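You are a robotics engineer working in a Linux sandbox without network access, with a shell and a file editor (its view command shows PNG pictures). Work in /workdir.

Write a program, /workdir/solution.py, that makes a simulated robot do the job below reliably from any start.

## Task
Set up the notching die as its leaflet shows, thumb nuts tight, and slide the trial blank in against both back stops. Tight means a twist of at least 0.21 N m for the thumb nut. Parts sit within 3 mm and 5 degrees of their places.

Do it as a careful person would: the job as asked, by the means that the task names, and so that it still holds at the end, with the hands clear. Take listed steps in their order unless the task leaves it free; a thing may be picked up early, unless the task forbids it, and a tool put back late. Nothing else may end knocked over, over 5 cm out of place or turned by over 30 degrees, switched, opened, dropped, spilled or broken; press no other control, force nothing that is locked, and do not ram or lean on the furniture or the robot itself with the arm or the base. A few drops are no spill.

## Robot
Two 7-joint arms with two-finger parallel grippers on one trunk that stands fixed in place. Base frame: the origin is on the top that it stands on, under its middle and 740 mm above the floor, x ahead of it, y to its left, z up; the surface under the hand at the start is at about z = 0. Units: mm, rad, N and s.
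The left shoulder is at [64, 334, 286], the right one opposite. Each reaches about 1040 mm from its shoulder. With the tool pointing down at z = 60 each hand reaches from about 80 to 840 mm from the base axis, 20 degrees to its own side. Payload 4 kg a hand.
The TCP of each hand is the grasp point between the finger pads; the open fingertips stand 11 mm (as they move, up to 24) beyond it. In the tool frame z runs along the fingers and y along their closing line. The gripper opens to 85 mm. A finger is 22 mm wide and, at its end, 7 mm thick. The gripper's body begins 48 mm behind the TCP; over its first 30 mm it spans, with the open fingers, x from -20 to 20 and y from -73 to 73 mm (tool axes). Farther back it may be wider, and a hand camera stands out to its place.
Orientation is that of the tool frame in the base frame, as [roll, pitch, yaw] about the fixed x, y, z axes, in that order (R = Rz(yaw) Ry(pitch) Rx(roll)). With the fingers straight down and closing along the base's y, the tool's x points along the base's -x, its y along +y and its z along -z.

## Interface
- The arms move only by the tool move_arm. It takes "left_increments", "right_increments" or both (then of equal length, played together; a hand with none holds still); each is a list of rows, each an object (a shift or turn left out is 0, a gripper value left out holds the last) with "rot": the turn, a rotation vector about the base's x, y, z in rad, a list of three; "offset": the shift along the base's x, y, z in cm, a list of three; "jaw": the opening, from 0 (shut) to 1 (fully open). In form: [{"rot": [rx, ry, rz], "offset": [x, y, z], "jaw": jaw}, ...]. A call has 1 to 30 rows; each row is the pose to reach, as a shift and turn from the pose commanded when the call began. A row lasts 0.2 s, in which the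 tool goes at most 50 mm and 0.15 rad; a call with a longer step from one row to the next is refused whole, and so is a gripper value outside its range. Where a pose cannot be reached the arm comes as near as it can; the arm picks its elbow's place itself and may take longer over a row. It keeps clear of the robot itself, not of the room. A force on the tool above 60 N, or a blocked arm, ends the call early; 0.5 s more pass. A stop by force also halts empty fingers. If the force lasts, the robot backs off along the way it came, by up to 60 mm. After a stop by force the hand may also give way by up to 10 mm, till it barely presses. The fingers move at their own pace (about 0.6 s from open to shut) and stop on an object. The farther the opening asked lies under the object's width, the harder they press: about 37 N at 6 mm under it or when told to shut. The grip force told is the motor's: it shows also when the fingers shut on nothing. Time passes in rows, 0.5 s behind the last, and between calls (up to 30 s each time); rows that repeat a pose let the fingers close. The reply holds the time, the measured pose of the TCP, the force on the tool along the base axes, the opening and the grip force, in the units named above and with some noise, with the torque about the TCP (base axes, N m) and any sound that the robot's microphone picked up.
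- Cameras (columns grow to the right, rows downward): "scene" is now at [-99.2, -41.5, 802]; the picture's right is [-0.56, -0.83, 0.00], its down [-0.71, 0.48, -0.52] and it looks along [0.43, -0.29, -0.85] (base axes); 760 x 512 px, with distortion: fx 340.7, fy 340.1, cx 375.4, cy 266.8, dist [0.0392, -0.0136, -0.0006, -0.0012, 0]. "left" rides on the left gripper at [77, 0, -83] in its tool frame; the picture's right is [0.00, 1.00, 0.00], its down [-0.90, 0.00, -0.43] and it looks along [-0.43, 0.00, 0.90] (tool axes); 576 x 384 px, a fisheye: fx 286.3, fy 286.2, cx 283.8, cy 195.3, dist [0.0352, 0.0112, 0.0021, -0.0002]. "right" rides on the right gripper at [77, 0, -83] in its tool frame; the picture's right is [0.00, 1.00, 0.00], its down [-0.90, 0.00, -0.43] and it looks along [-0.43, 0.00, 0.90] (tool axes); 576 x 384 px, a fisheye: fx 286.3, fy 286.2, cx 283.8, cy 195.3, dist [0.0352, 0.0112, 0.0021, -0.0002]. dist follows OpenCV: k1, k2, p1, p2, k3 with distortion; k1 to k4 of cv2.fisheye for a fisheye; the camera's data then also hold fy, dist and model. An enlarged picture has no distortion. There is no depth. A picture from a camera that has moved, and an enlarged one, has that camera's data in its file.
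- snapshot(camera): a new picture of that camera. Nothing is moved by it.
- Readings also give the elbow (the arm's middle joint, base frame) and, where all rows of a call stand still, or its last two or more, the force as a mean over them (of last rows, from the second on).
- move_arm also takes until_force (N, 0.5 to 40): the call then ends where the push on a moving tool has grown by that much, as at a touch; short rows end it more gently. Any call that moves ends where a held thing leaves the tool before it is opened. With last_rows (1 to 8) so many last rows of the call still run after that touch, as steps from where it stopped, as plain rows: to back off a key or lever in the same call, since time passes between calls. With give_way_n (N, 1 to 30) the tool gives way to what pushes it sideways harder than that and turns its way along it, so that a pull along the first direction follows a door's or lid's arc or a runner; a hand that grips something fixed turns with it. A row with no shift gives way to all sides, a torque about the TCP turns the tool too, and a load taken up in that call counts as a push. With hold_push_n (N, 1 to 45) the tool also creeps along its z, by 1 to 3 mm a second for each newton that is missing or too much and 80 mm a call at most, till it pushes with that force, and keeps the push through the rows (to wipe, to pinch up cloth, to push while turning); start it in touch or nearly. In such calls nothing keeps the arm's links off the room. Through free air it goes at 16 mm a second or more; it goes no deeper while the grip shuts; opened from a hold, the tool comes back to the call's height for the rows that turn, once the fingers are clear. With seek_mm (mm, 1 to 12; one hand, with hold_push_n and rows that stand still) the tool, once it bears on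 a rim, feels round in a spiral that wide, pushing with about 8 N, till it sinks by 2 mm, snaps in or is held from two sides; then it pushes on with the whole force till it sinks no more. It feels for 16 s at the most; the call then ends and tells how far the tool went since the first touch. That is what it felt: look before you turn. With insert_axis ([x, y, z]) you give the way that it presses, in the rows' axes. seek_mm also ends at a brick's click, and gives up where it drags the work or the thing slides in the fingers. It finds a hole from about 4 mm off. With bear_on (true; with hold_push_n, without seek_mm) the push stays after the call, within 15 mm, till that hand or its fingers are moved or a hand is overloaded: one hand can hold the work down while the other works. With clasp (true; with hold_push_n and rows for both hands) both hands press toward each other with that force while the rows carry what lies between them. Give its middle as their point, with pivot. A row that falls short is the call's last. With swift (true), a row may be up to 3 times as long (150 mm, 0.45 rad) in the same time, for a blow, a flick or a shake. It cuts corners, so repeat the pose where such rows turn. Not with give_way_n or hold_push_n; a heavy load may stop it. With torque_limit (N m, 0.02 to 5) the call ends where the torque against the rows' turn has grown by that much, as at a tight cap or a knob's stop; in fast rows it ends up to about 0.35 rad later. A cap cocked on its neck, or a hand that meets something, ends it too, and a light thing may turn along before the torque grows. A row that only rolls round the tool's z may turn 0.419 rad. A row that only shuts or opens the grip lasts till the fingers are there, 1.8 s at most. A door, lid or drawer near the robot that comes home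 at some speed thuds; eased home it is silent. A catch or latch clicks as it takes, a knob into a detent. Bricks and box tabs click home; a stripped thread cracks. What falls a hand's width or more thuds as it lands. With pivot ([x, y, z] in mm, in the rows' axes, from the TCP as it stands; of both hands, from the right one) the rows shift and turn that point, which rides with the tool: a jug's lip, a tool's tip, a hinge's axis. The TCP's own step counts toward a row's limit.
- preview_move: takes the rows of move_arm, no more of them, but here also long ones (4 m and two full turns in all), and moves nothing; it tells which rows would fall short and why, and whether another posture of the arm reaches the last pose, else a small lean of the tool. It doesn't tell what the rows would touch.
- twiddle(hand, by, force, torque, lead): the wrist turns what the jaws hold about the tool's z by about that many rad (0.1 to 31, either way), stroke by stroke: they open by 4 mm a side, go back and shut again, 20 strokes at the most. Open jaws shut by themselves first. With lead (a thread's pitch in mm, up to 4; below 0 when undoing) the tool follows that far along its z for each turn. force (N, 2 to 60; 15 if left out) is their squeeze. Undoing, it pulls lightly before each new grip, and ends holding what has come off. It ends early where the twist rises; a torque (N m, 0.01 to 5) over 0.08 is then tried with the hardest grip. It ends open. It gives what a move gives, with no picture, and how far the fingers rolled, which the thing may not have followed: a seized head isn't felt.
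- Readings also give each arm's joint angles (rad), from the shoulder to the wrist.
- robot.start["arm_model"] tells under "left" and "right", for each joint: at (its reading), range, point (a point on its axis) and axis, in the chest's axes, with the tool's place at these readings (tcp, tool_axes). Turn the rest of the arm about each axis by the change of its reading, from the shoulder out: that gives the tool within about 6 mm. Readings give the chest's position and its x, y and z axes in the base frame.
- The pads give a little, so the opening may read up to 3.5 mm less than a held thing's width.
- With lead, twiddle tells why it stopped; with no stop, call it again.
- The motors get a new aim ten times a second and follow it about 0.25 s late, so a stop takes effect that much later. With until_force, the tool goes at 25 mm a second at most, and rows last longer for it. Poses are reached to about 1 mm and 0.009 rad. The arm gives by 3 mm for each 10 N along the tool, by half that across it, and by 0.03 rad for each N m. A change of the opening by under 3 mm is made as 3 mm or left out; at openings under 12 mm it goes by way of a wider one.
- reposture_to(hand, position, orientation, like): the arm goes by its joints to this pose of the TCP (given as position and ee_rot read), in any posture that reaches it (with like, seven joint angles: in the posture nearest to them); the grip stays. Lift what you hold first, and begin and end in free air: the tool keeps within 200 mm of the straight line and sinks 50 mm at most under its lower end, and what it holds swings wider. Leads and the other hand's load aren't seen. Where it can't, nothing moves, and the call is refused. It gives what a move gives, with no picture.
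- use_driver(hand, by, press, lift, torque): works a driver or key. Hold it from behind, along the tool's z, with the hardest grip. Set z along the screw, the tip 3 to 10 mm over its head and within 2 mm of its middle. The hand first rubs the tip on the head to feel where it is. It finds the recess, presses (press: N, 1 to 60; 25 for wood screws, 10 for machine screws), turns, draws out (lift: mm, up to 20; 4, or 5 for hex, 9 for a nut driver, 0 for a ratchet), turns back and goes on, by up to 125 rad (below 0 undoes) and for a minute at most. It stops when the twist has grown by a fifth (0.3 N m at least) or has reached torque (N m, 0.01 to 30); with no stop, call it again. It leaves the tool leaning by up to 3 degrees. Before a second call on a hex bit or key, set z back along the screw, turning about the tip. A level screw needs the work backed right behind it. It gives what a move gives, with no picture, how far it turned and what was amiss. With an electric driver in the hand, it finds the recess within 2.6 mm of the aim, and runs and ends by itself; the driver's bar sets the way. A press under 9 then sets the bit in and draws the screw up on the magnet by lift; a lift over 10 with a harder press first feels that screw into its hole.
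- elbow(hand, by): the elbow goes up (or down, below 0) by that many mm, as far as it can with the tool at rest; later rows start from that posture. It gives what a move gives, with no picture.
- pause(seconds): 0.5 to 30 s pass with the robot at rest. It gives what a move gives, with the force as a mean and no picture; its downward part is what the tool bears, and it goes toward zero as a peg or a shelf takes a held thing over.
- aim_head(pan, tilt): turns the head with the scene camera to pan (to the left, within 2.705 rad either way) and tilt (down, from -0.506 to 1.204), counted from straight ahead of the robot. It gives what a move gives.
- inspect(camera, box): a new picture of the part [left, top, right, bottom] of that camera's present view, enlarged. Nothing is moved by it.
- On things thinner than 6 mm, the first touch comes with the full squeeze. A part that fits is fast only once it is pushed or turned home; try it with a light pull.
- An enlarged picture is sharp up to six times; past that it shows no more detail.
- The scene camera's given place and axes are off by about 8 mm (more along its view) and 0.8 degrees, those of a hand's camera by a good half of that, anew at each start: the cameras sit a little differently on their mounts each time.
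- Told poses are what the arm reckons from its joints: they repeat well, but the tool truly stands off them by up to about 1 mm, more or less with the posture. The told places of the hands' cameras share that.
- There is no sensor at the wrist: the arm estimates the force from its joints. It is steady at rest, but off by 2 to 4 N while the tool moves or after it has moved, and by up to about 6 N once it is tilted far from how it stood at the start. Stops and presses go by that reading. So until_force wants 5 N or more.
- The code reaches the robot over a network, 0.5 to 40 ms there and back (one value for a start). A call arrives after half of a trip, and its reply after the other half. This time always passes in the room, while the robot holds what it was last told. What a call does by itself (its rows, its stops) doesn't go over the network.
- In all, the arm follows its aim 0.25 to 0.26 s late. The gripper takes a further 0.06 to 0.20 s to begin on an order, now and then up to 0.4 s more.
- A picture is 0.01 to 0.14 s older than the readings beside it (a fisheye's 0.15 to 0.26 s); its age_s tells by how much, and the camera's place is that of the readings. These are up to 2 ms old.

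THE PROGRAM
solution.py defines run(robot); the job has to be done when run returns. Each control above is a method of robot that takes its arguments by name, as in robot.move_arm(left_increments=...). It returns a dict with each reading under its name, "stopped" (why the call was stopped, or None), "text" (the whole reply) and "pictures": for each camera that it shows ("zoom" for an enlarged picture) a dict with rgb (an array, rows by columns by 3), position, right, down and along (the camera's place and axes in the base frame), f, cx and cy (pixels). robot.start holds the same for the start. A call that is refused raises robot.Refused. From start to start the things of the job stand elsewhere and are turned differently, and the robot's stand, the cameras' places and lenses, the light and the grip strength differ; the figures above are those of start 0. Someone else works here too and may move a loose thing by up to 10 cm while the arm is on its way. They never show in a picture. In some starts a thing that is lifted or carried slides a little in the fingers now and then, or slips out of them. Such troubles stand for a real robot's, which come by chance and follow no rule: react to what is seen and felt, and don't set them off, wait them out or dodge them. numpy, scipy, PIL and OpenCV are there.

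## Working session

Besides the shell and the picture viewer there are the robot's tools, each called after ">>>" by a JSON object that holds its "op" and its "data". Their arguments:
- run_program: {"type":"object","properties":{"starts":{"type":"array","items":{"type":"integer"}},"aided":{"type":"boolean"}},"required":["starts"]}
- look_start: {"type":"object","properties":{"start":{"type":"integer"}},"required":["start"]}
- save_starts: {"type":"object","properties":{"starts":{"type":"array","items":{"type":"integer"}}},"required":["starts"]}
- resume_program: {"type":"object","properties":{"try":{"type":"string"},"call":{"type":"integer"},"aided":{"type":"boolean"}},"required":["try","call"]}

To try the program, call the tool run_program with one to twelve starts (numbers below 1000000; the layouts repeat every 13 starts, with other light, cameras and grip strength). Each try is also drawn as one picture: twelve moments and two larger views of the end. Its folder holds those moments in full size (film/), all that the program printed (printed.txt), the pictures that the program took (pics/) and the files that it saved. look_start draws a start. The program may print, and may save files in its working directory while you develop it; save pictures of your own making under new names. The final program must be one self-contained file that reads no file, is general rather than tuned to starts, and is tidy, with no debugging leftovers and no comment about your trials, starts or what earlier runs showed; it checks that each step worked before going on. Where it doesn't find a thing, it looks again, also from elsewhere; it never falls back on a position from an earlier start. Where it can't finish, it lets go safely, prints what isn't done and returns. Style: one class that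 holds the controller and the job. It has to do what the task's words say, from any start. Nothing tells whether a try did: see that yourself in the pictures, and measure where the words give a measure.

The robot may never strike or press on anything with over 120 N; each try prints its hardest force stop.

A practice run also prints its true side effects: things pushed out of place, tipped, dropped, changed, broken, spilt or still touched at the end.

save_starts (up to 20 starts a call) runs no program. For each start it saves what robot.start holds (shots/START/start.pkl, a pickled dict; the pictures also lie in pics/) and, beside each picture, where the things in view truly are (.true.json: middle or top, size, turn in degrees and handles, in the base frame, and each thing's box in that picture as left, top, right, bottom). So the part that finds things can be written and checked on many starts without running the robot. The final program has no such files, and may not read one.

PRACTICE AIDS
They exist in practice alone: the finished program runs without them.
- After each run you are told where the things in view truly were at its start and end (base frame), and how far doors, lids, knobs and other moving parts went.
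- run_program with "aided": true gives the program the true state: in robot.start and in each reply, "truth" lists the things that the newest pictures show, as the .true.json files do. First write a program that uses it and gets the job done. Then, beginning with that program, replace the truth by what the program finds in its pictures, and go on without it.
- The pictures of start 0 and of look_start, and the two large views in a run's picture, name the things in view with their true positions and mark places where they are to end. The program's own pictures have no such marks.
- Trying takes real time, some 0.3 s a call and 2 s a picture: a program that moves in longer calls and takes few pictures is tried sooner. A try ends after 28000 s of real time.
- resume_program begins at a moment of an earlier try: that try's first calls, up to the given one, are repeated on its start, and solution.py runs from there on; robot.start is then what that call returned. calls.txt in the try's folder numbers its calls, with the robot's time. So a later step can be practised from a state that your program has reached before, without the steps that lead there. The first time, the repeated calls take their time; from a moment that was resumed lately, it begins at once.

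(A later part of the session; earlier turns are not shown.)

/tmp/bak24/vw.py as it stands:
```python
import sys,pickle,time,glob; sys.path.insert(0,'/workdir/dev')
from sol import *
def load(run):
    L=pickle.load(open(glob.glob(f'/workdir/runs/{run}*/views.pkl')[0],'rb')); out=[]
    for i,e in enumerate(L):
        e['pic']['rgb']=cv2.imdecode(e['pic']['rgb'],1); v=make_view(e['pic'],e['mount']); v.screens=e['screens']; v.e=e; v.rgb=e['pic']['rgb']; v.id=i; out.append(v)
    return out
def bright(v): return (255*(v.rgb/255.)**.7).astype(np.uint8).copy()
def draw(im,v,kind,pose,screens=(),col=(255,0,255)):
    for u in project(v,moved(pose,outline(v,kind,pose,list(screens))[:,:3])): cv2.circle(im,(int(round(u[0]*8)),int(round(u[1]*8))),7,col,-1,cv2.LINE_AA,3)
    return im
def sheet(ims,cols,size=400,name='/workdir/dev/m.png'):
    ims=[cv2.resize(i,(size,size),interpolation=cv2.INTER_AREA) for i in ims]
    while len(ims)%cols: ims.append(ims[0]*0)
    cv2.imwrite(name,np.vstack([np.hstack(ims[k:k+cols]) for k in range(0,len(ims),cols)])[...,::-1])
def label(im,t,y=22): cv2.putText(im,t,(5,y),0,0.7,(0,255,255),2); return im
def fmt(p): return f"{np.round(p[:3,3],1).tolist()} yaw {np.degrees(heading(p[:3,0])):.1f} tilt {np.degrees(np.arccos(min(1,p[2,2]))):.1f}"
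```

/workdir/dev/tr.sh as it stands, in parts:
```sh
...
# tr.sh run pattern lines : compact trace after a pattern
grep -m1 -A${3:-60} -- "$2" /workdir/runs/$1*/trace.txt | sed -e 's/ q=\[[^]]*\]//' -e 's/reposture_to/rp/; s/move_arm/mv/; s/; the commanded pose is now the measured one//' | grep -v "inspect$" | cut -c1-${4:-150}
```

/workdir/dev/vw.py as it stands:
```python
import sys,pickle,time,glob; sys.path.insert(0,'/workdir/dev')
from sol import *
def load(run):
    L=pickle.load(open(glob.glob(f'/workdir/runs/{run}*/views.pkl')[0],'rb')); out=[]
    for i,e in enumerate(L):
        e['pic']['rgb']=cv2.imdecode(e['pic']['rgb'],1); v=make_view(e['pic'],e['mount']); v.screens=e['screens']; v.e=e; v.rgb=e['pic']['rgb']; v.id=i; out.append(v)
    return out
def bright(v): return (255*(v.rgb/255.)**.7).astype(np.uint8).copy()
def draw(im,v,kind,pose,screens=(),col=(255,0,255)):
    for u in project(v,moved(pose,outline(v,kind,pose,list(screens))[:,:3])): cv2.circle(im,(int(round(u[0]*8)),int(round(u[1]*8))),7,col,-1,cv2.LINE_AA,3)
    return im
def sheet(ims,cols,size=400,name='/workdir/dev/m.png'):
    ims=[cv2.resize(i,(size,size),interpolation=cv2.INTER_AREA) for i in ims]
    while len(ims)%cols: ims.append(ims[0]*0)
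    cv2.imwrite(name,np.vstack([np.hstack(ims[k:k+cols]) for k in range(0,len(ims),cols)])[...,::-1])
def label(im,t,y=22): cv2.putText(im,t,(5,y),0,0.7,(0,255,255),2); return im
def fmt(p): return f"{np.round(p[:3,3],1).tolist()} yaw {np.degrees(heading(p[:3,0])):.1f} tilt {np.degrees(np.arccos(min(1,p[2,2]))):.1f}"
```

```bash
cd /workdir/dev; cat dbg.py | head -120; grep -n "slipped" ../runs/026_start213/trace.txt | head
```

```text
import pickle, time, traceback
LOG=[]
class Tap:
    def __init__(s,robot): s._r=robot; s.start=robot.start; s.Refused=robot.Refused; s.n=0
    def __getattr__(s,name):
        def call(**kw):
            s.n+=1
            try: r=getattr(s._r,name)(**kw)
            except s.Refused as e:
                trace('REFUSED',name,e); raise
            h=kw.get('hand') or ('left' if 'left_increments' in kw else 'right')
            if name in('move_arm','reposture_to','twiddle'):
                trace(f"#{s.n} t={r['clock']} {name} {h[0]} n={len(kw.get(h+'_increments',[]))} p={r[h+'_position']} F={r[h+'_contact_force']} o={r[h+'_opening']} q={np.round(r[h+'_joint angles'],2).tolist()}",r['stopped'] or '',r.get('sound',''),r.get('heard',''))
            else: trace(f"#{s.n} {name}")
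            return r
        return call
TR=open('trace.txt','w')
def trace(*a): print(*a,file=TR,flush=True)
def say(*a): print(*a); trace(*a)
def fmt(p): return f"{np.round(p[:3,3],1).tolist()} yaw {np.degrees(heading(p[:3,0])):.1f} tilt {np.degrees(np.arccos(min(1,p[2,2]))):.1f}"
_pic=DieSetter.picture
def picture(self,camera,box):
    v=_pic(self,camera,box); v.id=len(LOG); z=dict(self.readings['pictures']['zoom']); z['rgb']=cv2.imencode('.png',z['rgb'],[cv2.IMWRITE_PNG_COMPRESSION,1])[1]
    LOG.append(dict(pic=z,camera=camera,mount=self.mount.get(camera,np.eye(4)),screens=v.screens,tool=self.tool(camera) if camera in HANDS else None,die=self.die,call=self.robot.n,truth=self.readings.get('truth'),
        things=[(t.kind,t.pose.copy()) for t in self.things],load=self.load and (self.load.thing.kind,self.load.grip.copy())))
    trace('  view',v.id,camera,'eye',v.eye[:3,3].round())
    return v
DieSetter.picture=picture
_align=align
def align(views,kind,pose,spread,screens=(),frame=None):
    p,s=_align(views,kind,pose,spread,screens,frame)
    for v in views: LOG[v.id].setdefault('fits',[]).append(dict(kind=kind,start=pose,pose=p,share=s,spread=spread,frame=frame,views=[w.id for w in views],screens=list(screens)))
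    return p,s
def finish(): pickle.dump(LOG,open('views.pkl','wb'))
import os
def wrap_method(name,show):
    f=getattr(DieSetter,name)
    def g(self,*a,**k):
        trace('>>',name,*[x.kind+' '+fmt(x.pose) if hasattr(x,'kind') else (x.thing.kind+' '+fmt(x.thing.pose)+f' {x.hand} cost {x.cost:.2f} tilt {np.degrees(np.arccos(-(x.thing.pose@x.grip)[2,2].clip(-1,1))):.0f}' if hasattr(x,'thing') else x if isinstance(x,str) else '' ) for x in a])
        try: r=f(self,*a,**k)
        except RuntimeError as e: trace('<< FAIL',name,e); raise
        if show: trace('<<',name,show(self,a,r))
        return r
    setattr(DieSetter,name,g)
def gf(p): return f"tip {np.round(moved(p,(0,0,24.3))).tolist()} dir {np.degrees(heading(p[:3,2])):.0f} roll {p[2,1]:.0f}"
for n,sh in dict(seek=lambda s,a,r:[fmt(t.pose) for t in s.loose(a[0])],see_held_blank=lambda s,a,r:(fmt(r),gf(s.load.grip)),pick=lambda s,a,r:r,put=None,drag=None,bring_out=None,set_aside=None,recover=None,pinch=None,hand_over=None,feed=None,push_blank=lambda s,a,r:r,
    calibrate=lambda s,a,r:r and (fmt(s.die),np.round(difference(np.eye(4),s.mount[a[0]])*[1,1,1,1e3,1e3,1e3],1).tolist()),
    measure_grip=lambda s,a,r:(r is not None and fmt(inverse(s.die)@r),gf(s.load.grip)),plan_haul=lambda s,a,r:(r.hand,np.round(r.path[-1]).tolist(),len(r.path)),
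    seated=lambda s,a,r:(bool(r),fmt(inverse(s.die)@a[0].pose)),tighten=lambda s,a,r:fmt(inverse(s.die)@a[0].pose),
    find=lambda s,a,r:[(np.round(t.pose[:3,3]).tolist(),round(float(t.match),2)) for t in r],
    blank_in_die=lambda s,a,r:r is not None and fmt(r),see_blank=lambda s,a,r:fmt(r.pose),
    plan_pinch=lambda s,a,r:r and (r.hand,gf(r.grip),round(float(r.cost),2)),plan_handing=lambda s,a,r:(gf(r.grip),round(float(r.cost),2))).items(): wrap_method(n,sh)
def save_state(d,name):
    pickle.dump(({k:v for k,v in vars(d).items() if k not in('robot','readings','mishaps')},d.robot.start),open(name+'.pkl','wb')); trace('STATE',name,'after call',d.robot.n)
def load_state(robot,path,drop=('blank',)):
    st,start=pickle.load(open(path,'rb')); t=Tap(robot); now=dict(robot.start); t.start=start; d=DieSetter(t); vars(d).update(st); d.readings.update(now); return d
_persist=DieSetter.persist
def persist(self,step,*a):
    name=getattr(step,'__name__','')
    if name=='insert_blank' or (name=='fit_one' and len(a[1])==len(STEPS[a[0]])): save_state(self,'state_'+(a[0] if a else 'blank'))
    return _persist(self,step,*a)
DieSetter.persist=persist
def run(robot):
    d=DieSetter(Tap(robot))
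    try: d.work()
    except Exception: say(traceback.format_exc())
    finish()
85:<< FAIL put the insert slipped
328:<< FAIL set_aside the insert slipped
563:<< FAIL pick the insert slipped
```

```bash
cd /workdir/dev; sed -n '60,330p' ../runs/026_start213/trace.txt | sed -e 's/ q=\[[^]]*\]//' -e 's/reposture_to/rp/; s/move_arm/mv/; s/; the commanded pose is now the measured one//' | grep -v "inspect$" | grep -v " rp " | cut -c1-170
```

```text
<< FAIL calibrate no hand can get a view of the place
STATE state_insert after call 44
>> find insert 
<< find [([195.0, -428.0, 0.0], 0.99), ([214.0, -504.0, 0.0], 0.98), ([186.0, -638.0, 0.0], 0.97), ([404.0, -148.0, 0.0], 0.94)]
>> pick insert [185.8, -638.3, 0.0] yaw 141.9 tilt 0.0 right cost 2.66 tilt 0
#49 t=131.2 mv l n=2 p=[32.9, 675.0, 349.0] F=[0.0, 0.7, 0.3] o=85.2   
#51 t=136.0 mv r n=2 p=[186.2, -639.0, 160.0] F=[-0.8, 0.6, -1.1] o=48.0   
  view 12 right eye [ 246. -690.  241.]
#53 t=138.3 mv r n=4 p=[185.5, -638.8, 95.1] F=[1.2, 0.2, 0.0] o=48.0   
  view 13 right eye [ 245. -689.  177.]
#55 t=139.2 mv r n=1 p=[185.7, -640.6, 74.7] F=[0.3, 1.3, 0.5] o=48.0   
#56 t=142.9 mv r n=16 p=[185.8, -639.6, 24.9] F=[0.2, 0.9, 0.3] o=48.0   
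#57 t=144.1 mv r n=1 p=[185.8, -639.8, 24.9] F=[-0.2, 0.5, 0.5] o=30.0   
#58 t=147.0 mv r n=12 p=[185.6, -638.9, 75.0] F=[0.4, 0.6, -1.3] o=30.0   
#59 t=148.3 mv r n=4 p=[185.6, -638.9, 159.2] F=[0.3, 1.0, -1.6] o=30.0   
<< pick True
>> put 
<< FAIL put the insert slipped
>> recover
#61 pause
#63 t=157.6 mv r n=2 p=[388.5, -404.6, 158.2] F=[-0.1, -0.1, -0.1] o=85.2   
  view 14 right eye [ 385. -483.  240.]
>> seated insert [388.2, -434.8, 50.0] yaw 89.9 tilt 0.0  
<< seated (False, '[54.1, 94.2, 49.3] yaw 86.5 tilt 0.2')
>> find insert 
#66 t=160.4 mv r n=2 p=[385.5, -441.7, 246.3] F=[0.7, 1.6, -0.1] o=85.2   
  view 15 right eye [ 382. -520.  327.]
#69 t=168.8 mv r n=2 p=[453.8, -475.7, 233.6] F=[-0.1, 1.8, -1.9] o=85.2   
  view 16 right eye [ 538. -528.  288.]
#72 t=179.2 mv r n=2 p=[318.1, -475.4, 233.5] F=[0.9, 0.2, 0.8] o=85.2   
  view 17 right eye [ 230. -522.  288.]
>> seek insert 
<< seek ['[213.7, -503.6, 0.0] yaw -0.1 tilt 0.0', '[194.3, -428.3, 0.0] yaw -160.7 tilt 0.0', '[404.4, -147.8, 0.0] yaw 2.4 tilt 0.0', '[366.0, -86.5, 10.5] yaw 90.1 til
<< find [([214.0, -504.0, 0.0], 1.0), ([194.0, -428.0, 0.0], 0.99), ([404.0, -148.0, 0.0], 0.94), ([366.0, -86.0, 10.0], 0.7)]
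>> pick insert [213.7, -503.6, 0.0] yaw -0.1 tilt 0.0 right cost 2.86 tilt 15
#75 t=203.7 mv r n=2 p=[229.6, -504.5, 158.8] F=[0.6, 0.1, -1.4] o=48.3   
  view 18 right eye [ 326. -507.  217.]
#77 t=206.0 mv r n=4 p=[212.1, -504.0, 97.3] F=[0.2, 1.3, -1.7] o=48.3   
  view 19 right eye [ 310. -507.  155.]
#79 t=206.9 mv r n=1 p=[208.0, -504.9, 76.6] F=[-0.6, 1.1, -0.8] o=48.3   
#80 t=210.7 mv r n=16 p=[207.3, -504.2, 26.4] F=[-0.3, 1.7, -2.1] o=48.3   
#81 t=212.3 mv r n=1 p=[207.4, -504.3, 26.5] F=[-0.4, 1.8, -2.0] o=30.0   
#82 t=215.2 mv r n=12 p=[207.3, -504.7, 76.8] F=[-0.4, 1.5, -2.8] o=30.0   
#83 t=216.6 mv r n=4 p=[229.3, -504.3, 158.8] F=[-0.4, 1.4, -3.2] o=30.0   
<< pick True
>> put 
#85 t=221.1 mv r n=2 p=[273.8, -619.1, 161.2] F=[1.2, 0.6, -1.6] o=30.0   
#86 t=222.2 mv r n=3 p=[274.5, -619.6, 151.8] F=[0.7, 1.4, -2.2] o=30.0   
  view 20 right eye [ 272. -716.  209.]
#88 t=223.8 mv r n=4 p=[274.1, -619.3, 118.1] F=[0.6, 0.9, -1.6] o=30.0   
  view 21 right eye [ 272. -717.  175.]
#90 t=228.2 mv r n=18 p=[274.1, -619.1, 77.3] F=[0.6, 4.1, 0.1] o=30.0   
#91 t=229.1 mv r n=1 p=[274.6, -620.6, 77.5] F=[0.6, 0.8, 0.0] o=39.3   
#92 t=231.0 mv r n=7 p=[273.7, -620.1, 142.0] F=[1.2, 1.6, -0.8] o=39.3   
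  view 22 right eye [ 270. -717.  200.]
>> seated insert [274.1, -623.3, 49.6] yaw -89.8 tilt 0.1  
<< seated (True, '[-56.7, -94.9, 48.7] yaw -89.8 tilt 0.9')
>> find insert 
<< find [([194.0, -429.0, 0.0], 0.99), ([404.0, -148.0, 0.0], 0.94), ([366.0, -86.0, 10.0], 0.7)]
>> pick insert [194.3, -428.9, 0.0] yaw -160.8 tilt 0.0 right cost 5.27 tilt 28
#95 t=237.2 mv r n=2 p=[229.4, -418.1, 152.4] F=[-0.6, 2.2, -2.1] o=48.3   
  view 23 right eye [ 332. -386.  187.]
#97 t=240.5 mv r n=4 p=[199.5, -426.6, 95.2] F=[-0.4, 2.0, -2.1] o=48.3   
  view 24 right eye [ 302. -394.  130.]
#99 t=241.4 mv r n=1 p=[190.8, -430.7, 76.5] F=[-0.8, 2.5, -1.9] o=48.3   
#100 t=245.2 mv r n=16 p=[191.1, -431.4, 27.7] F=[-0.9, 1.2, -1.1] o=48.3   
#101 t=246.3 mv r n=1 p=[191.2, -431.4, 27.7] F=[-0.9, 1.4, -1.5] o=0.0   
#102 t=247.8 mv r n=1 p=[191.2, -431.5, 27.6] F=[-0.9, 1.3, -1.2] o=48.3   
#103 t=250.6 mv r n=11 p=[228.8, -416.6, 152.1] F=[0.1, 2.3, -1.9] o=48.3   
<< FAIL pick the insert was not gripped
>> recover
#104 pause
>> find insert 
<< find [([194.0, -429.0, -1.0], 0.96), ([404.0, -148.0, 0.0], 0.94), ([366.0, -86.0, 10.0], 0.7)]
>> pick insert [193.9, -428.8, -0.6] yaw -161.2 tilt 0.0 right cost 5.88 tilt 28
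#107 t=264.3 mv r n=2 p=[238.0, -414.4, 152.0] F=[-0.1, 3.0, -2.0] o=48.3   
  view 25 right eye [ 207. -421.  261.]
<< pick False
>> find insert 
<< find [([208.0, -361.0, 0.0], 0.98), ([404.0, -148.0, 0.0], 0.94), ([366.0, -86.0, 10.0], 0.7)]
>> bring_out insert [208.3, -361.3, 0.0] yaw -154.7 tilt 0.0
>> pick insert [208.3, -361.3, 0.0] yaw -154.7 tilt 0.0 right cost 5.78 tilt 28
#111 t=285.1 mv r n=2 p=[228.1, -404.1, 150.6] F=[0.7, 1.2, -1.7] o=66.3   
  view 26 right eye [ 217. -374.  259.]
#113 t=288.6 mv r n=4 p=[214.8, -373.9, 93.3] F=[0.4, 2.3, -1.6] o=66.3   
  view 27 right eye [ 204. -343.  202.]
#115 t=289.5 mv r n=1 p=[211.1, -366.9, 74.5] F=[0.7, 1.3, -1.4] o=66.3   
#116 t=293.2 mv r n=16 p=[210.6, -366.4, 25.0] F=[0.4, 1.2, -2.1] o=66.3   
#117 t=295.3 mv r n=1 p=[210.8, -366.7, 25.0] F=[0.6, 1.3, -2.3] o=48.0   
#118 t=298.0 mv r n=11 p=[211.5, -367.4, 74.9] F=[0.8, 2.3, -4.0] o=48.0   
#119 t=299.3 mv r n=4 p=[227.3, -402.2, 150.7] F=[0.7, 1.7, -3.3] o=48.0   
<< pick True
>> set_aside 
#122 t=305.5 mv r n=2 p=[335.9, -748.0, 90.3] F=[0.5, 0.7, -2.1] o=48.0   
#123 t=306.6 mv r n=3 p=[336.4, -747.5, 44.9] F=[0.4, 1.3, -2.0] o=48.0   
#124 t=308.8 mv r n=8 p=[335.9, -748.1, 25.1] F=[0.1, 2.0, -2.8] o=48.0   
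#125 t=309.7 mv r n=1 p=[335.9, -748.1, 25.2] F=[0.2, 2.0, -1.5] o=57.6   
#126 t=311.6 mv r n=7 p=[336.0, -748.0, 85.2] F=[1.5, 1.6, -0.4] o=57.3   
>> find insert 
<< find [([336.0, -742.0, -0.0], 1.0), ([404.0, -148.0, 0.0], 0.94), ([366.0, -86.0, 10.0], 0.7)]
>> pick insert [335.8, -742.2, -0.3] yaw -180.0 tilt 0.3 right cost 1.51 tilt 0
#128 t=322.4 mv r n=2 p=[335.9, -742.3, 129.6] F=[0.1, 1.6, -0.7] o=48.3   
  view 28 right eye [ 415. -744.  211.]
#130 t=325.2 mv r n=4 p=[336.3, -743.2, 65.3] F=[0.5, 0.4, 1.1] o=48.3   
  view 29 right eye [ 416. -746.  146.]
#132 t=326.2 mv r n=1 p=[336.3, -743.6, 44.8] F=[0.6, 0.5, 0.4] o=48.3   
#133 t=328.1 mv r n=7 p=[335.8, -743.5, 24.9] F=[0.9, 0.7, 0.6] o=48.3   
#134 t=329.2 mv r n=1 p=[335.7, -743.4, 24.8] F=[0.5, 1.2, 0.3] o=30.0   
#135 t=331.0 mv r n=6 p=[335.4, -743.8, 44.6] F=[0.3, 1.2, -0.8] o=30.0   
#136 t=332.3 mv r n=4 p=[335.5, -742.7, 129.8] F=[-0.3, 0.4, -0.5] o=30.0   
<< pick True
>> put 
#138 t=340.5 mv r n=2 p=[388.1, -435.9, 159.9] F=[0.7, 0.9, -1.5] o=30.0   
#139 t=341.6 mv r n=3 p=[387.6, -435.1, 150.7] F=[-0.1, 0.3, -0.8] o=30.0   
  view 30 right eye [ 384. -513.  232.]
#141 t=343.2 mv r n=4 p=[390.2, -434.6, 121.7] F=[-0.2, 1.2, 11.6] o=30.0   
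#142 t=344.4 mv r n=3 p=[390.2, -434.6, 121.7] F=[0.7, 4.3, 24.7] o=30.0   
<< FAIL put the right hand did not get through: it fell short
>> recover
#143 pause
#144 t=348.8 mv r n=8 p=[386.0, -435.2, 170.7] F=[0.1, -0.3, -0.9] o=30.0   
>> set_aside 
#146 t=354.0 mv r n=2 p=[220.2, -920.2, 90.2] F=[-0.4, 0.3, -1.7] o=30.0   
#147 t=355.1 mv r n=3 p=[219.3, -920.7, 45.9] F=[-0.2, 1.3, -1.2] o=30.0   
#148 t=357.4 mv r n=9 p=[219.5, -920.9, 24.3] F=[0.4, 0.6, -1.2] o=30.0   
#149 t=358.4 mv r n=1 p=[219.5, -921.0, 24.5] F=[0.0, 0.5, -0.2] o=39.6   
#150 t=360.3 mv r n=7 p=[220.2, -920.8, 84.7] F=[0.1, 0.6, -1.1] o=39.6   
>> find insert 
<< find [([220.0, -920.0, -1.0], 1.0), ([404.0, -148.0, 0.0], 0.94), ([366.0, -86.0, 10.0], 0.7)]
>> pick insert [219.8, -920.2, -1.4] yaw 89.7 tilt 0.1 right cost 1.38 tilt 0
#152 t=366.1 mv r n=2 p=[219.9, -921.3, 127.9] F=[0.5, 0.1, 0.9] o=48.3   
  view 31 right eye [ 216. -999.  209.]
#154 t=368.5 mv r n=4 p=[219.6, -920.5, 65.0] F=[-0.1, 0.8, 0.7] o=48.3   
  view 32 right eye [ 216. -999.  146.]
#156 t=369.4 mv r n=1 p=[219.2, -921.5, 46.0] F=[-0.7, 0.7, 0.7] o=48.3   
#157 t=371.6 mv r n=8 p=[219.0, -920.5, 23.4] F=[-0.3, 1.1, 0.7] o=48.3   
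#158 t=372.7 mv r n=1 p=[219.3, -920.8, 23.9] F=[-0.3, 2.0, 0.6] o=30.0   
#159 t=374.4 mv r n=6 p=[219.8, -921.4, 44.6] F=[-0.4, 1.5, -1.5] o=30.0   
#160 t=375.8 mv r n=4 p=[219.6, -920.4, 129.1] F=[-0.3, 0.0, -2.6] o=30.0   
<< pick True
>> put 
#162 t=380.5 mv r n=2 p=[388.5, -436.1, 159.8] F=[0.2, 1.0, -0.5] o=30.0   
#163 t=381.6 mv r n=3 p=[387.8, -434.8, 149.4] F=[0.3, 1.6, -0.8] o=30.0   
  view 33 right eye [ 384. -512.  231.]
#165 t=383.2 mv r n=4 p=[389.2, -436.3, 121.5] F=[-2.3, 1.4, 15.8] o=30.0   
#166 t=384.3 mv r n=3 p=[389.1, -436.2, 121.5] F=[-4.0, 1.8, 29.6] o=30.0   
<< FAIL put the right hand did not get through: it fell short
>> recover
#167 pause
#168 t=388.8 mv r n=8 p=[387.0, -435.3, 169.3] F=[0.7, 1.2, -1.8] o=30.0   
>> set_aside 
#170 t=394.4 mv r n=2 p=[163.8, -949.4, 90.8] F=[-0.2, 0.8, 0.1] o=30.0   
#171 t=395.5 mv r n=3 p=[164.3, -949.4, 45.0] F=[0.2, 0.4, -1.3] o=30.0   
#172 t=397.9 mv r n=9 p=[164.2, -948.7, 23.9] F=[0.3, 1.5, -0.2] o=30.0   
#173 t=398.8 mv r n=1 p=[164.2, -948.7, 23.9] F=[0.5, 1.4, -0.2] o=39.6   
#174 t=400.7 mv r n=7 p=[164.0, -948.8, 83.4] F=[-0.1, 0.9, 0.4] o=39.6   
>> find insert 
<< find [([404.0, -148.0, 0.0], 0.94), ([164.0, -947.0, -1.0], 0.93), ([366.0, -86.0, 10.0], 0.7)]
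>> pick insert [164.2, -947.4, -0.9] yaw 90.0 tilt 0.1 right cost 1.38 tilt 0
#176 t=406.5 mv r n=2 p=[164.3, -948.3, 129.1] F=[0.6, 0.2, 0.4] o=48.3   
  view 34 right eye [  161. -1027.   210.]
#178 t=409.2 mv r n=4 p=[163.5, -948.2, 64.7] F=[0.6, 0.7, 1.1] o=48.3   
  view 35 right eye [  160. -1026.   146.]
#180 t=410.1 mv r n=1 p=[164.5, -948.8, 44.4] F=[-1.0, 0.7, 0.1] o=48.3   
#181 t=412.1 mv r n=7 p=[164.0, -949.0, 24.8] F=[0.2, 1.1, 1.3] o=48.3   
#182 t=413.2 mv r n=1 p=[163.9, -949.1, 24.7] F=[0.3, 1.2, 1.2] o=30.0   
#183 t=414.9 mv r n=6 p=[164.0, -948.1, 45.6] F=[0.3, 1.5, -0.9] o=30.0   
#184 t=416.3 mv r n=4 p=[164.4, -948.8, 129.3] F=[0.5, 1.1, -1.7] o=30.0   
<< pick True
>> put 
#186 t=421.2 mv r n=2 p=[388.9, -436.9, 160.3] F=[0.6, 0.9, -1.6] o=30.0   
#187 t=422.4 mv r n=3 p=[387.6, -436.3, 149.6] F=[0.5, 1.2, -0.6] o=30.0   
  view 36 right eye [ 385. -514.  231.]
#189 t=424.0 mv r n=4 p=[388.7, -437.0, 122.0] F=[-1.7, 1.8, 13.4] o=30.0   
#190 t=425.2 mv r n=3 p=[388.6, -436.6, 121.6] F=[-3.3, 2.0, 24.5] o=30.0   
<< FAIL put the right hand did not get through: it fell short
>> recover
#191 pause
#192 t=429.7 mv r n=8 p=[387.3, -436.3, 170.7] F=[1.2, -0.7, -1.0] o=30.0   
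>> set_aside 
#194 t=435.3 mv r n=2 p=[170.2, -888.1, 91.1] F=[0.0, 0.6, -1.7] o=30.0   
#195 t=436.4 mv r n=3 p=[169.2, -888.7, 44.4] F=[-0.1, 0.3, -1.2] o=30.0   
#196 t=438.5 mv r n=8 p=[170.4, -888.5, 25.2] F=[0.5, 0.4, -0.4] o=30.0   
#197 t=439.5 mv r n=1 p=[170.4, -888.6, 25.5] F=[0.7, 0.6, 1.0] o=39.6   
#198 t=441.4 mv r n=7 p=[170.8, -888.5, 85.6] F=[0.0, -0.2, -0.8] o=39.6   
>> find insert 
<< find [([171.0, -886.0, -0.0], 0.95), ([404.0, -148.0, 0.0], 0.94), ([366.0, -86.0, 10.0], 0.7)]
>> pick insert [170.6, -886.1, -0.5] yaw 90.2 tilt 0.3 right cost 1.40 tilt 0
#200 t=446.9 mv r n=2 p=[170.3, -887.7, 128.8] F=[0.9, 1.3, -0.3] o=47.7   
  view 37 right eye [ 167. -966.  210.]
#202 t=450.5 mv r n=4 p=[170.5, -887.5, 64.8] F=[1.0, 1.1, -0.1] o=47.7   
  view 38 right eye [ 168. -966.  146.]
#204 t=451.4 mv r n=1 p=[169.9, -888.1, 45.3] F=[0.1, 1.0, 0.4] o=47.7   
#205 t=453.5 mv r n=8 p=[170.6, -886.9, 23.2] F=[-0.3, 1.2, -0.6] o=47.7   
#206 t=454.6 mv r n=1 p=[170.7, -887.2, 23.7] F=[-0.2, 0.7, 0.3] o=30.0   
#207 t=456.4 mv r n=6 p=[170.4, -887.6, 43.7] F=[0.8, 0.6, -1.9] o=30.0   
#208 t=457.9 mv r n=4 p=[171.1, -887.0, 129.4] F=[0.7, 0.5, -1.4] o=30.0   
<< pick True
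>> put 
#210 t=462.7 mv r n=2 p=[388.8, -436.2, 159.5] F=[0.5, 1.9, -1.6] o=30.0   
#211 t=463.9 mv r n=3 p=[388.0, -434.8, 149.1] F=[0.2, 0.8, -1.5] o=30.0   
  view 39 right eye [ 385. -513.  230.]
#213 t=465.5 mv r n=4 p=[388.9, -436.0, 121.4] F=[-0.8, 1.1, 13.7] o=30.0   
#214 t=466.6 mv r n=3 p=[388.9, -436.0, 121.4] F=[-5.1, 0.0, 27.7] o=30.0   
<< FAIL put the right hand did not get through: it fell short
>> recover
#215 pause
#216 t=471.1 mv r n=8 p=[388.1, -434.8, 169.8] F=[0.3, 0.8, -1.2] o=30.0   
>> set_aside 
<< FAIL set_aside the insert slipped
>> recover
#218 pause
```

```bash
cd /workdir/dev; python3 sh.py 026_start213:14,15,16,17,30,33 -f; cat sh.py
```

```text
from vw import *
# sh.py run:i,j,k run:... [cols]
ims=[]
for a in sys.argv[1:]:
    if ':' not in a: continue
    r,ids=a.split(':'); V=load(r)
    for i in map(int,ids.split(',')):
        v=V[i]; im=bright(v); fits=v.e.get('fits',[])
        fits=[f for f in fits if f['kind']!='die' and not (f['spread'][2]==0 and f['spread'][0]==3)][-4:] if '-f' in sys.argv else []
        for k,f in enumerate(fits[-1:]): draw(im,v,f['kind'],f['pose'],f['screens'])
        label(im,f"{r[-3:]} {v.id} "+' '.join(f"{f['share']:.2f}" for f in fits)); ims.append(im)
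cols=min(len(ims),3); sheet(ims,cols,size=430)
```

View /workdir/dev/m.png

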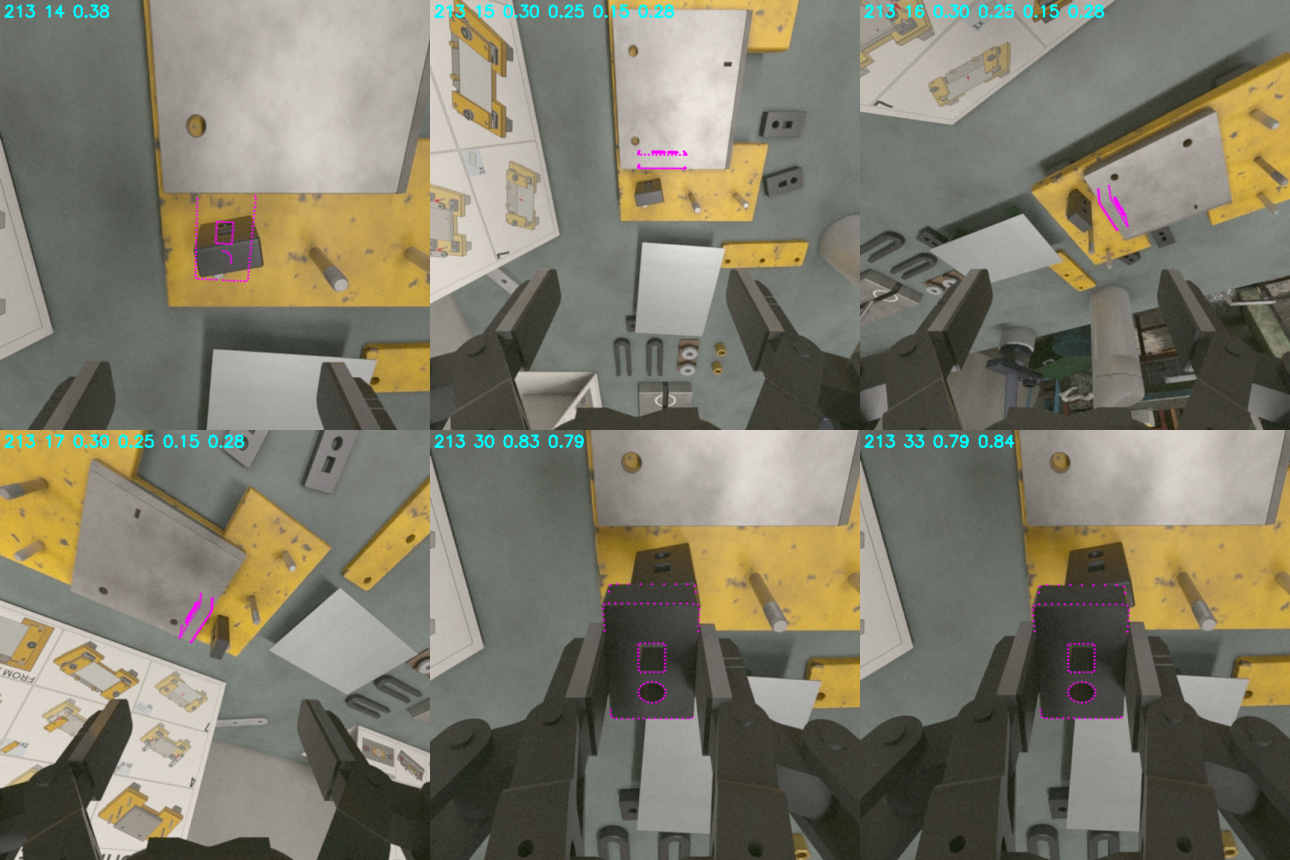

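```bash
cd /workdir/dev; cat p2b_det.py; sed -n 1,140p p2c_job.py
```

```text
def silhouette(view, bodies, grow):
    """The pixels that some bodies cover, and those within grow pixels of them."""
    mask = np.zeros(view.image.shape[:2], np.uint8)
    for body in bodies:
        depth = moved(inverse(view.eye), body.corners)[:, 2] - 10
        front, back = body.corners[depth > 0], body.corners[depth <= 0]
        if len(front):
            share = depth[depth > 0, None] / (depth[depth > 0, None] - depth[depth <= 0])
            cuts = front[:, None] + share[..., None] * (back - front[:, None])
            pixels = project(view, np.vstack([front, cuts.reshape(-1, 3)])).clip(-3e4, 3e4)
            cv2.fillConvexPoly(mask, cv2.convexHull(pixels.round().astype(np.int32)), 1)
    return cv2.dilate(mask, np.ones((2 * grow + 1,) * 2)) > 0


def overhead(view, layer, height):
    """A layer of a picture, laid on the bench map as if all it shows were at one height."""
    local = inverse(view.eye)[:3] @ [[0, CELL, GRID[0, 0, 0]], [CELL, 0, GRID[0, 0, 1]], [0, 0, height], [0, 0, 1]]
    lens = np.array([[view.f, 0, view.centre[0]], [0, view.f, view.centre[1]], [0, 0, 1]])
    plan = cv2.warpPerspective(layer.astype(np.float32), lens @ local, GRID.shape[1::-1],
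                               flags=cv2.INTER_LINEAR | cv2.WARP_INVERSE_MAP)
    rows, columns = np.ogrid[:plan.shape[0], :plan.shape[1]]
    return plan * (local[2, 0] * columns + local[2, 1] * rows + local[2, 2] > 0)


def colours(view, shown):
    """Which pixels show the green mat, and which something yellow, pale or dark."""
    red, green, blue = cv2.split(cv2.GaussianBlur(view.image, (0, 0), 1.0))
    greenness, warmth, light = green - (red + blue) / 2, red - blue, (red + green + blue) / 3
    cool = shown & (warmth < np.percentile(warmth[shown], 15) + 0.25)
    lit = cool & (light > np.median(light[cool]) - 0.5)
    level = np.percentile(greenness[lit], 70)
    likely = lit & (abs(greenness - level) < 0.03)

    def above_mat(layer):
        weight, total = (cv2.blur(np.float32(likely * value), (121, 121)) for value in (1, layer))
        return layer - (total + 0.02 * np.median(layer[likely])) / (weight + 0.02)

    greenness, warmth, light = map(above_mat, (greenness, warmth, light))
    grey = ((greenness < -0.025) | (light > 0.35) | (light < -0.65)) & (warmth < 0.22)
    return {"mat": ~grey & (warmth < 0.1), "yellow": (warmth > 0.45) & (greenness > 0),
            "pale": grey & (light > -0.1), "dark": grey & (light < 0.2)}


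def looks(colour, filled, least, height, turns, outlines, near, far):
    """How a thing shows from above.

    Its colour fills a share of its outlines, which lie at a height, and is absent from a band
    between near and far round them. A sighting has to match by at least a given amount.
    """
    return SimpleNamespace(colour=colour, filled=filled, least=least, height=height, turns=turns,
                           outlines=outlines, near=near, far=far)


def grounded(kind, spin):
    """The pose in which a part that is turned so rests on the bench, with its main body over the origin."""
    bodies = placed(SHAPES[kind].bodies, spin)
    return shift(*-bodies[-1].middle[:2], -min(body.corners[:, 2].min() for body in bodies)) @ spin


HALF_TURN = range(0, 180, 6)
YAWS = np.arange(12) * np.pi / 6
ROUND = ("nut", "stop")
HOLDER_FLOOR, HOLDER_TOP, STAND_TOP = 5.0, 18.0, SHAPES["stand"].size[2]
TUMBLED = {kind: [grounded(kind, turn(Y, angle)) for angle in (np.pi / 2, np.pi)] for kind in ROUND}
TUMBLED["insert"] = [grounded("insert", turn(X, np.pi / 2))]
LOOKS = {
    "die": looks("yellow", 1, 0.7, SHOE_TOP, range(-60, 61, 6),
                 [rectangle(-83, 88, 74 * side, 141 * side) for side in (1, -1)], 8, 30),
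    "blank": looks("pale", 0.98, 0.86, 1, HALF_TURN, [rectangle(-58, 58, -90, 90)], 6, 20),
    "stripper": looks("yellow", 0.9, 0.7, 7, HALF_TURN, [rectangle(-66, 66, -21, 21)], 7, 16),
    "gauge": looks("pale", 0.7, 0.68, 8, HALF_TURN, [rectangle(-70, 70, -11, 11)], 5, 14),
    "insert": looks("dark", 0.7, 0.62, 14, range(0, 180, 10), [rectangle(-22, 22, -13, 13)], 5, 14),
    "nut": looks("dark", 0.7, 0.62, 15, [0], [circle(0, 0, 12)], 5, 14),
    "stop": looks("yellow", 0.62, 0.62, 20, [0], [circle(0, 0, 4.5)], 16, 22),
}


@lru_cache(maxsize=None)
def stencil(kind, degrees):
    """Weights that count a colour for a thing within its outline and against it just outside."""
    outlines, near, far = LOOKS[kind].outlines, LOOKS[kind].near, LOOKS[kind].far
    size = int(np.linalg.norm(np.vstack(outlines), axis=1).max() + far) // int(CELL) + 2
    inside = np.zeros((2 * size + 1,) * 2, np.uint8)
    for corners in outlines:
        spots = np.array(corners) @ turn(Z, np.radians(degrees))[:2, :2].T / CELL + size
        cv2.fillConvexPoly(inside, np.rint(spots[:, ::-1] * 16).astype(np.int32), 1, shift=4)
    around = (distance_to(inside > 0) > near) & (distance_to(inside > 0) <= far)
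    return ((inside / inside.sum() - around / around.sum()) / 2).astype(np.float32)


def patches(view, kind, layers, shown, least, raised=0):
    """Rough poses of patches that have a thing's colour and outline, the likeliest first."""
    turns = LOOKS[kind].turns
    plan = overhead(view, np.where(layers[LOOKS[kind].colour], 1, -1) * shown, LOOKS[kind].height + raised)
    if not (plan > 0).any():
        return []
    left, top, width, depth = cv2.boundingRect((plan > 0).astype(np.uint8))
    part = np.s_[max(top - 60, 0):top + depth + 60, max(left - 60, 0):left + width + 60]
    scores = np.array([cv2.filter2D(plan[part], -1, stencil(kind, degrees), borderType=cv2.BORDER_CONSTANT)
                       for degrees in turns])
    best, found = scores.max(0), []
    while best.max() > least and len(found) < 8:
        cell = np.unravel_index(best.argmax(), best.shape)
        yaw = np.radians(turns[scores[:, cell[0], cell[1]].argmax()])
        found.append(shift(*GRID[part][cell]) @ turn(Z, yaw))
        best[np.linalg.norm(GRID[part] - GRID[part][cell], axis=2) < max(20, SHAPES[kind].size.max() / 2)] = 0
    return found


def guesses(kind, rough, fallen):
    """The ways in which a thing may rest where a patch of its colour was seen."""
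    if kind == "blank":
        return [rough @ turn(Z, np.pi * (rough[0, 0] < 0))]
    ends = (0, np.pi) if kind in ("insert", "stripper") else (0,)
    poses = [rough @ turn(Z, yaw) for yaw in ends] + [rough @ shift(z=HOLDER_FLOOR)] * (kind == "stop")
    for rest in TUMBLED.get(kind, [])[:None if fallen else kind == "stop"]:
        yaws = YAWS[::2] if kind in ROUND and lying(rest) else ends
        poses += [rough @ turn(Z, yaw) @ rest for yaw in yaws]
    return poses


def lying(pose):
    return abs(pose[2, 2]) < 0.7


def slack(kind, pose):
    """How far the turn of a thing may be from a guess at it."""
    return 0.3 * lying(pose) if kind in ROUND else 4 / SHAPES[kind].size.max()


def relief(bodies):
    """The height of some bodies over each cell of the bench map."""
    return np.max([footprint([body], 0) * body.corners[:, 2].max() for body in bodies], axis=0)


def draped(kind, pose, heights):
    """A resting pose, lifted and tipped so that the thing lies on a relief."""
    middle = centre(kind, pose)[:2]
    edge = moved(pose, SHAPES[kind].edges[:, :3])[:, :2] - middle
    spots = np.vstack([share * edge for share in (1, 0.75, 0.5, 0.25)])
    hull = solid(np.r_[np.c_[spots, heights[cells(middle + spots)]], np.c_[spots, np.full(len(spots), -1)]])
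    *normal, offset = max(hull.planes[hull.planes[:, 2] > 0.1], key=lambda plane: plane[3] / plane[2])
    tip = np.cross(Z, normal) / np.sinc(np.arccos(min(1, normal[2])) / np.pi)
    return shift(*middle, -offset / normal[2]) @ turn(tip) @ shift(*-middle) @ pose


def centre(kind, pose):
    return moved(pose, SHAPES[kind].middle)


def overlap(kind, pose, other_kind, other_pose):
    """Whether two sightings claim the same place on the bench."""
    def within(kind, pose, point):
        local = moved(inverse(pose), point) - SHAPES[kind].middle
        return (abs(local) < SHAPES[kind].size / 2 + (5, 5, 15)).all()

    return (within(kind, pose, centre(other_kind, other_pose))
            or within(other_kind, other_pose, centre(kind, pose)))


def likeness(view, kind, pose, layers, shown):
    """Shares of a thing's colour within its outline and just outside it, and of mat around it."""
    covered = silhouette(view, placed(SHAPES[kind].bodies, pose), 0)
    millimetre = view.f / apart(view.eye, pose)[0]
    outside = distance_to(covered) / (CELL * millimetre)
    colour = layers[LOOKS[kind].colour]
    zones = ((colour, covered), (colour, (outside > 2.5) & (outside < 6)), (layers["mat"], abs(outside - 14) < 4))
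    return [(layer & zone & shown).sum() / max((zone & shown).sum(), 0.4 * zone.sum(), 1) for layer, zone in zones]


def hollow(view, point):
    """Whether a bright yellow ring with a dull middle shows near a point, as on a brass nut."""
    across = np.dstack(np.meshgrid(*2 * [np.arange(-18, 19)]))
    patch = np.exp(sample(view.image, project(view, point + across @ view.eye[:3, :2].T)))
    warmth = patch[..., 0] - patch[..., 2]
    levels = np.linspace(np.median(warmth), warmth.max(), 11)[1:-1]
    pits = sum(ndimage.binary_fill_holes(warmth > level) & (warmth <= level) for level in levels)
    return pits[6:-6, 6:-6].sum() > 20


def sightings(view, layers, shown, screens, fallen):
    """The loose parts that a picture shows: kind, pose and how well each matches, up to 1."""
    found = []
    for kind, raised in [(kind, 0) for kind in STEPS] + [("blank", STAND_TOP)] + [("blank", 0)] * ("blank" in fallen):
        for rough in patches(view, kind, layers, shown, 0.55, raised):
            poses = guesses(kind, shift(z=raised) @ rough, kind in fallen)
            if likeness(view, kind, poses[0], layers, shown)[2] < 0.4:
                continue
            fits = [align([view], kind, pose, (3, 3, 0, 0, 0, slack(kind, pose)), screens) for pose in poses]
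            pose, share = max(fits, key=lambda fit: fit[1])
            within, beside, _ = likeness(view, kind, pose, layers, shown)
            match = share * min(1, within / LOOKS[kind].filled) * (1 - 1.5 * beside)
            if match > LOOKS[kind].least:
                found.append((kind, pose, match))
    kept = []
    for kind, pose, match in sorted(found, key=lambda sighting: -sighting[2]):
        if not any(overlap(kind, pose, *other[:2]) for other in kept):
            kept.append((kind, pose, match))
    return kept


# ---------------------------------------------------------------------------- the leaflet's steps

GAUGE_TOP = PLATE_TOP + SHAPES["gauge"].size[2]
STRIPPER_TOP = GAUGE_TOP + SHAPES["stripper"].size[2]
THREAD = 7.5
STEPS = {
    "insert": [shift(x, side * (PIN_Y - 11.5), SHOE_TOP) @ turn(Z, side * np.pi / 2)
               for x in (PIN_X, -PIN_X) for side in (1, -1)],
    "stop": [shift(STOP_X, side * STOP_Y, PLATE_TOP - SHANK) for side in (1, -1)],
    "gauge": [shift(0, side * PIN_Y, PLATE_TOP) for side in (1, -1)],
    "stripper": [turn(Z, yaw) @ shift(0, PIN_Y - 10, GAUGE_TOP) for yaw in (0, np.pi)],
    "nut": [shift(0, side * PIN_Y, STRIPPER_TOP + THREAD) for side in (1, -1)],
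}
ALIKE = {"insert": [0], "stripper": [0], "gauge": [0, np.pi], "nut": YAWS, "stop": YAWS}
FREE_ABOVE = {"insert": PIN_TOP, "stop": PLATE_TOP, "gauge": STUD_TOP, "stripper": STUD_TOP, "nut": STUD_TOP}
TILTS = np.radians([0, 15, -15, 28, -28, 40, -40, 50, -50])
TIP_GAP = 1.6


def footing(kind, pose):
    """A frame in the middle of a thing's main body: z is square to the side that it rests on, x lies along it."""
    axes, middle = pose[:3, :3].T, SHAPES[kind].bodies[-1].middle
    up = abs(axes[:, 2]).argmax()
    x, z = axes[int(up == 0)], axes[up] * np.sign(axes[up, 2])
    if kind in ROUND and lying(pose):
        x, z, middle = axes[2], Z - axes[2] * axes[2, 2], SHAPES[kind].middle
    frame = shift(*moved(pose, middle))
    frame[:3, :3] = np.transpose([x, np.cross(z, x), z]) / (1, np.linalg.norm(z), np.linalg.norm(z))
    return frame


def holds(kind, pose, size):
    """Where the fingers may close on a thing: a cost, a turn and a shift in its footing, and the width."""
    if kind in ROUND and lying(pose):
        head = 10 if kind == "stop" else 2.5
        return ([(0, angle, head * np.cos(angle), size[1]) for angle in (0, np.pi)]
                + [(1, side * np.pi / 2, 0, SHAPES[kind].size[2]) for side in (1, -1)])
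    if kind in ROUND:
        aside = product(np.r_[YAWS, YAWS + np.pi / 12], (6, -6) if pose[2, 2] > 0 else ())
        return [(0, angle, 0, size[1]) for angle in YAWS] + [(0.9, angle, x, size[1]) for angle, x in aside]
    offsets = (0, 10, -10) if kind == "insert" else (0, 14, -14, 28, -28, 42, -42)
    lengthwise = [(1, side * np.pi / 2, 0, size[0]) for side in (1, -1) if size[0] < 60]
    return [(abs(x) / 20, angle, x, size[1]) for x in offsets for angle in (0, np.pi)] + lengthwise


def grasps(kind, pose, tilts=TILTS):
    """Ways to pinch a resting thing: a cost, the tool's pose in the thing's frame, and the width.

    A tumbled thing is taken slantwise, with the pads short of the side that it is to rest on next.
    """
    frame, found = footing(kind, pose), []
    corners = [body.corners for body in placed(SHAPES[kind].bodies, inverse(frame) @ pose)]
    whole, size = np.vstack(corners), np.ptp(corners[-1], axis=0)
    low = max(whole[:, 2].min() + TIP_GAP, -size[2] / 2 - 1)
    if kind == "stop" and pose[2, 2] > 0.7:
        low = max(-size[2] / 2, HOLDER_TOP + 0.4 - frame[2, 3]) + TIP_GAP
    tumbled = pose[2, 2] < (-0.7 if kind == "stop" else 0.7)
    for (cost, angle, x, width), tilt in product(holds(kind, pose, size), tilts):
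        facing = turn(Y, tilt) @ DOWN
        pad = moved(facing, list(product(np.linspace(-11, 11, 23), [0], fingertip(width) - np.arange(38))))
        height, ahead = low - pad[:, 2].min(), -np.sign(tilt)
        x -= pad[pad[:, 2] + height < size[2] / 2, 0].mean()
        if tumbled and abs(tilt) > 0.6:
            reach = (ahead * whole @ turn(Z, angle)[:3, 0]).max()
            x = ahead * (reach - TIP_GAP - (ahead * pad[:, 0]).max())
        grip = inverse(pose) @ frame @ turn(Z, angle) @ shift(x, 0, height) @ facing
        found.append((cost + 2 * tilt ** 2, grip, width))
    return sorted(found, key=lambda grasp: grasp[0])


def cargo(kind, grip):
    """Points of a held thing in the tool's frame."""
    return moved(inverse(grip), SHAPES[kind].edges[::2, :3])


def seating(kind, seat, grip, width):
    """The tool pose that brings a held thing onto a seat, or as near as the fingertips allow."""
    tips = moved(seat @ grip, [(x, 0, fingertip(width)) for x in (-11, 11)])[:, 2].min()
    ground = seat[2, 3] + SHANK * (kind == "stop") if on_die(seat) else 0
    return shift(z=max(0, ground + 1 - tips)) @ seat @ grip


def on_die(seat):
    return seat[2, 3] > SHOE_TOP - 5


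def placings(kind, grip, width, seats):
    """The number and pose of each seat on which a held thing can be set from above, and the tool's pose there."""
    for (index, seat), yaw in product(enumerate(seats), ALIKE[kind]):
        seat = seat @ turn(Z, yaw)
        if seat[2] @ grip[:, 2] < -0.5:
            tool = seating(kind, seat, grip, width)
            if tool[2, 3] - seat[2] @ grip[:, 3] < (7 if kind == "stop" and on_die(seat) else 1.5):
                yield index, seat, tool


def misplaced(kind, pose, seat):
    """How far a thing is from a seat, in mm and rad, leaving out turns that change nothing."""
    length, angle = apart(pose, seat)
    return length, np.arccos(min(1, pose[:3, 2] @ seat[:3, 2])) if kind in ROUND else angle


def pressings(kind, pose):
    """Ways to set the fingertips on top of a resting thing: a cost, the tool's pose and its opening."""
    size, body, found = SHAPES[kind].size, placed(SHAPES[kind].bodies, pose)[-1], []
    roof, long, frame = body.planes[body.planes[:, 2] > 0.1], size[0] > 60, turn(Z, heading(pose[:3, 0]))
    spots = product((0, 0.15, -0.15, 0.3, -0.3), (0, 0.25, -0.25)) if kind not in ROUND else [(0, 0)]
    for (x, y), yaw, tilt in product(spots, YAWS, TILTS[[0, 3, 4, 7, 8]] * 0.9):
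        spot = (body.middle + moved(frame, size * (x, y, 0)))[:2]
        top = (-(roof[:, :2] @ spot + roof[:, 3]) / roof[:, 2]).min()
        opening = 30 * int(long and abs(np.sin(yaw)) > 0.99)
        tip = shift(-11 * np.sign(tilt), 0, -fingertip(opening))
        tool = shift(*spot, top) @ frame @ turn(Z, yaw) @ turn(Y, tilt) @ DOWN @ tip
        found.append((3 * abs(x) + 2 * abs(y) + abs(tilt) + 0.6 * (long and not opening), tool, opening))
    return sorted(found, key=lambda pressing: pressing[0])


# ---------------------------------------------------------------------------- the blank

STAND = shift(15, 0, -STAND_TOP)
HOME = shift(z=PLATE_TOP)
LEAVE_OPENING, HANDING_OPENING = 26, 44
HANDING_COST = 4.0
BRINK = 22
PAD = np.array(list(product((-11, -5, 0, 5, 11), [0], fingertip(1) - np.arange(0, 38, 3))))


def level(x, y, z, yaw, roll):
    """The pose of a level tool that closes upright, with its shut fingertips at a point."""
    return shift(x, y, z + 0.5) @ turn(Z, yaw) @ turn(Y, np.pi / 2) @ turn(Z, roll) @ shift(z=-fingertip(1))


def on_stand(pose):
    return abs(pose[2, 3] - STAND_TOP) < 3 and pose[2, 2] > 0.999


def off_stand(stand, tool):
    """How far a level tool's pads are from the stand's sides."""
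```

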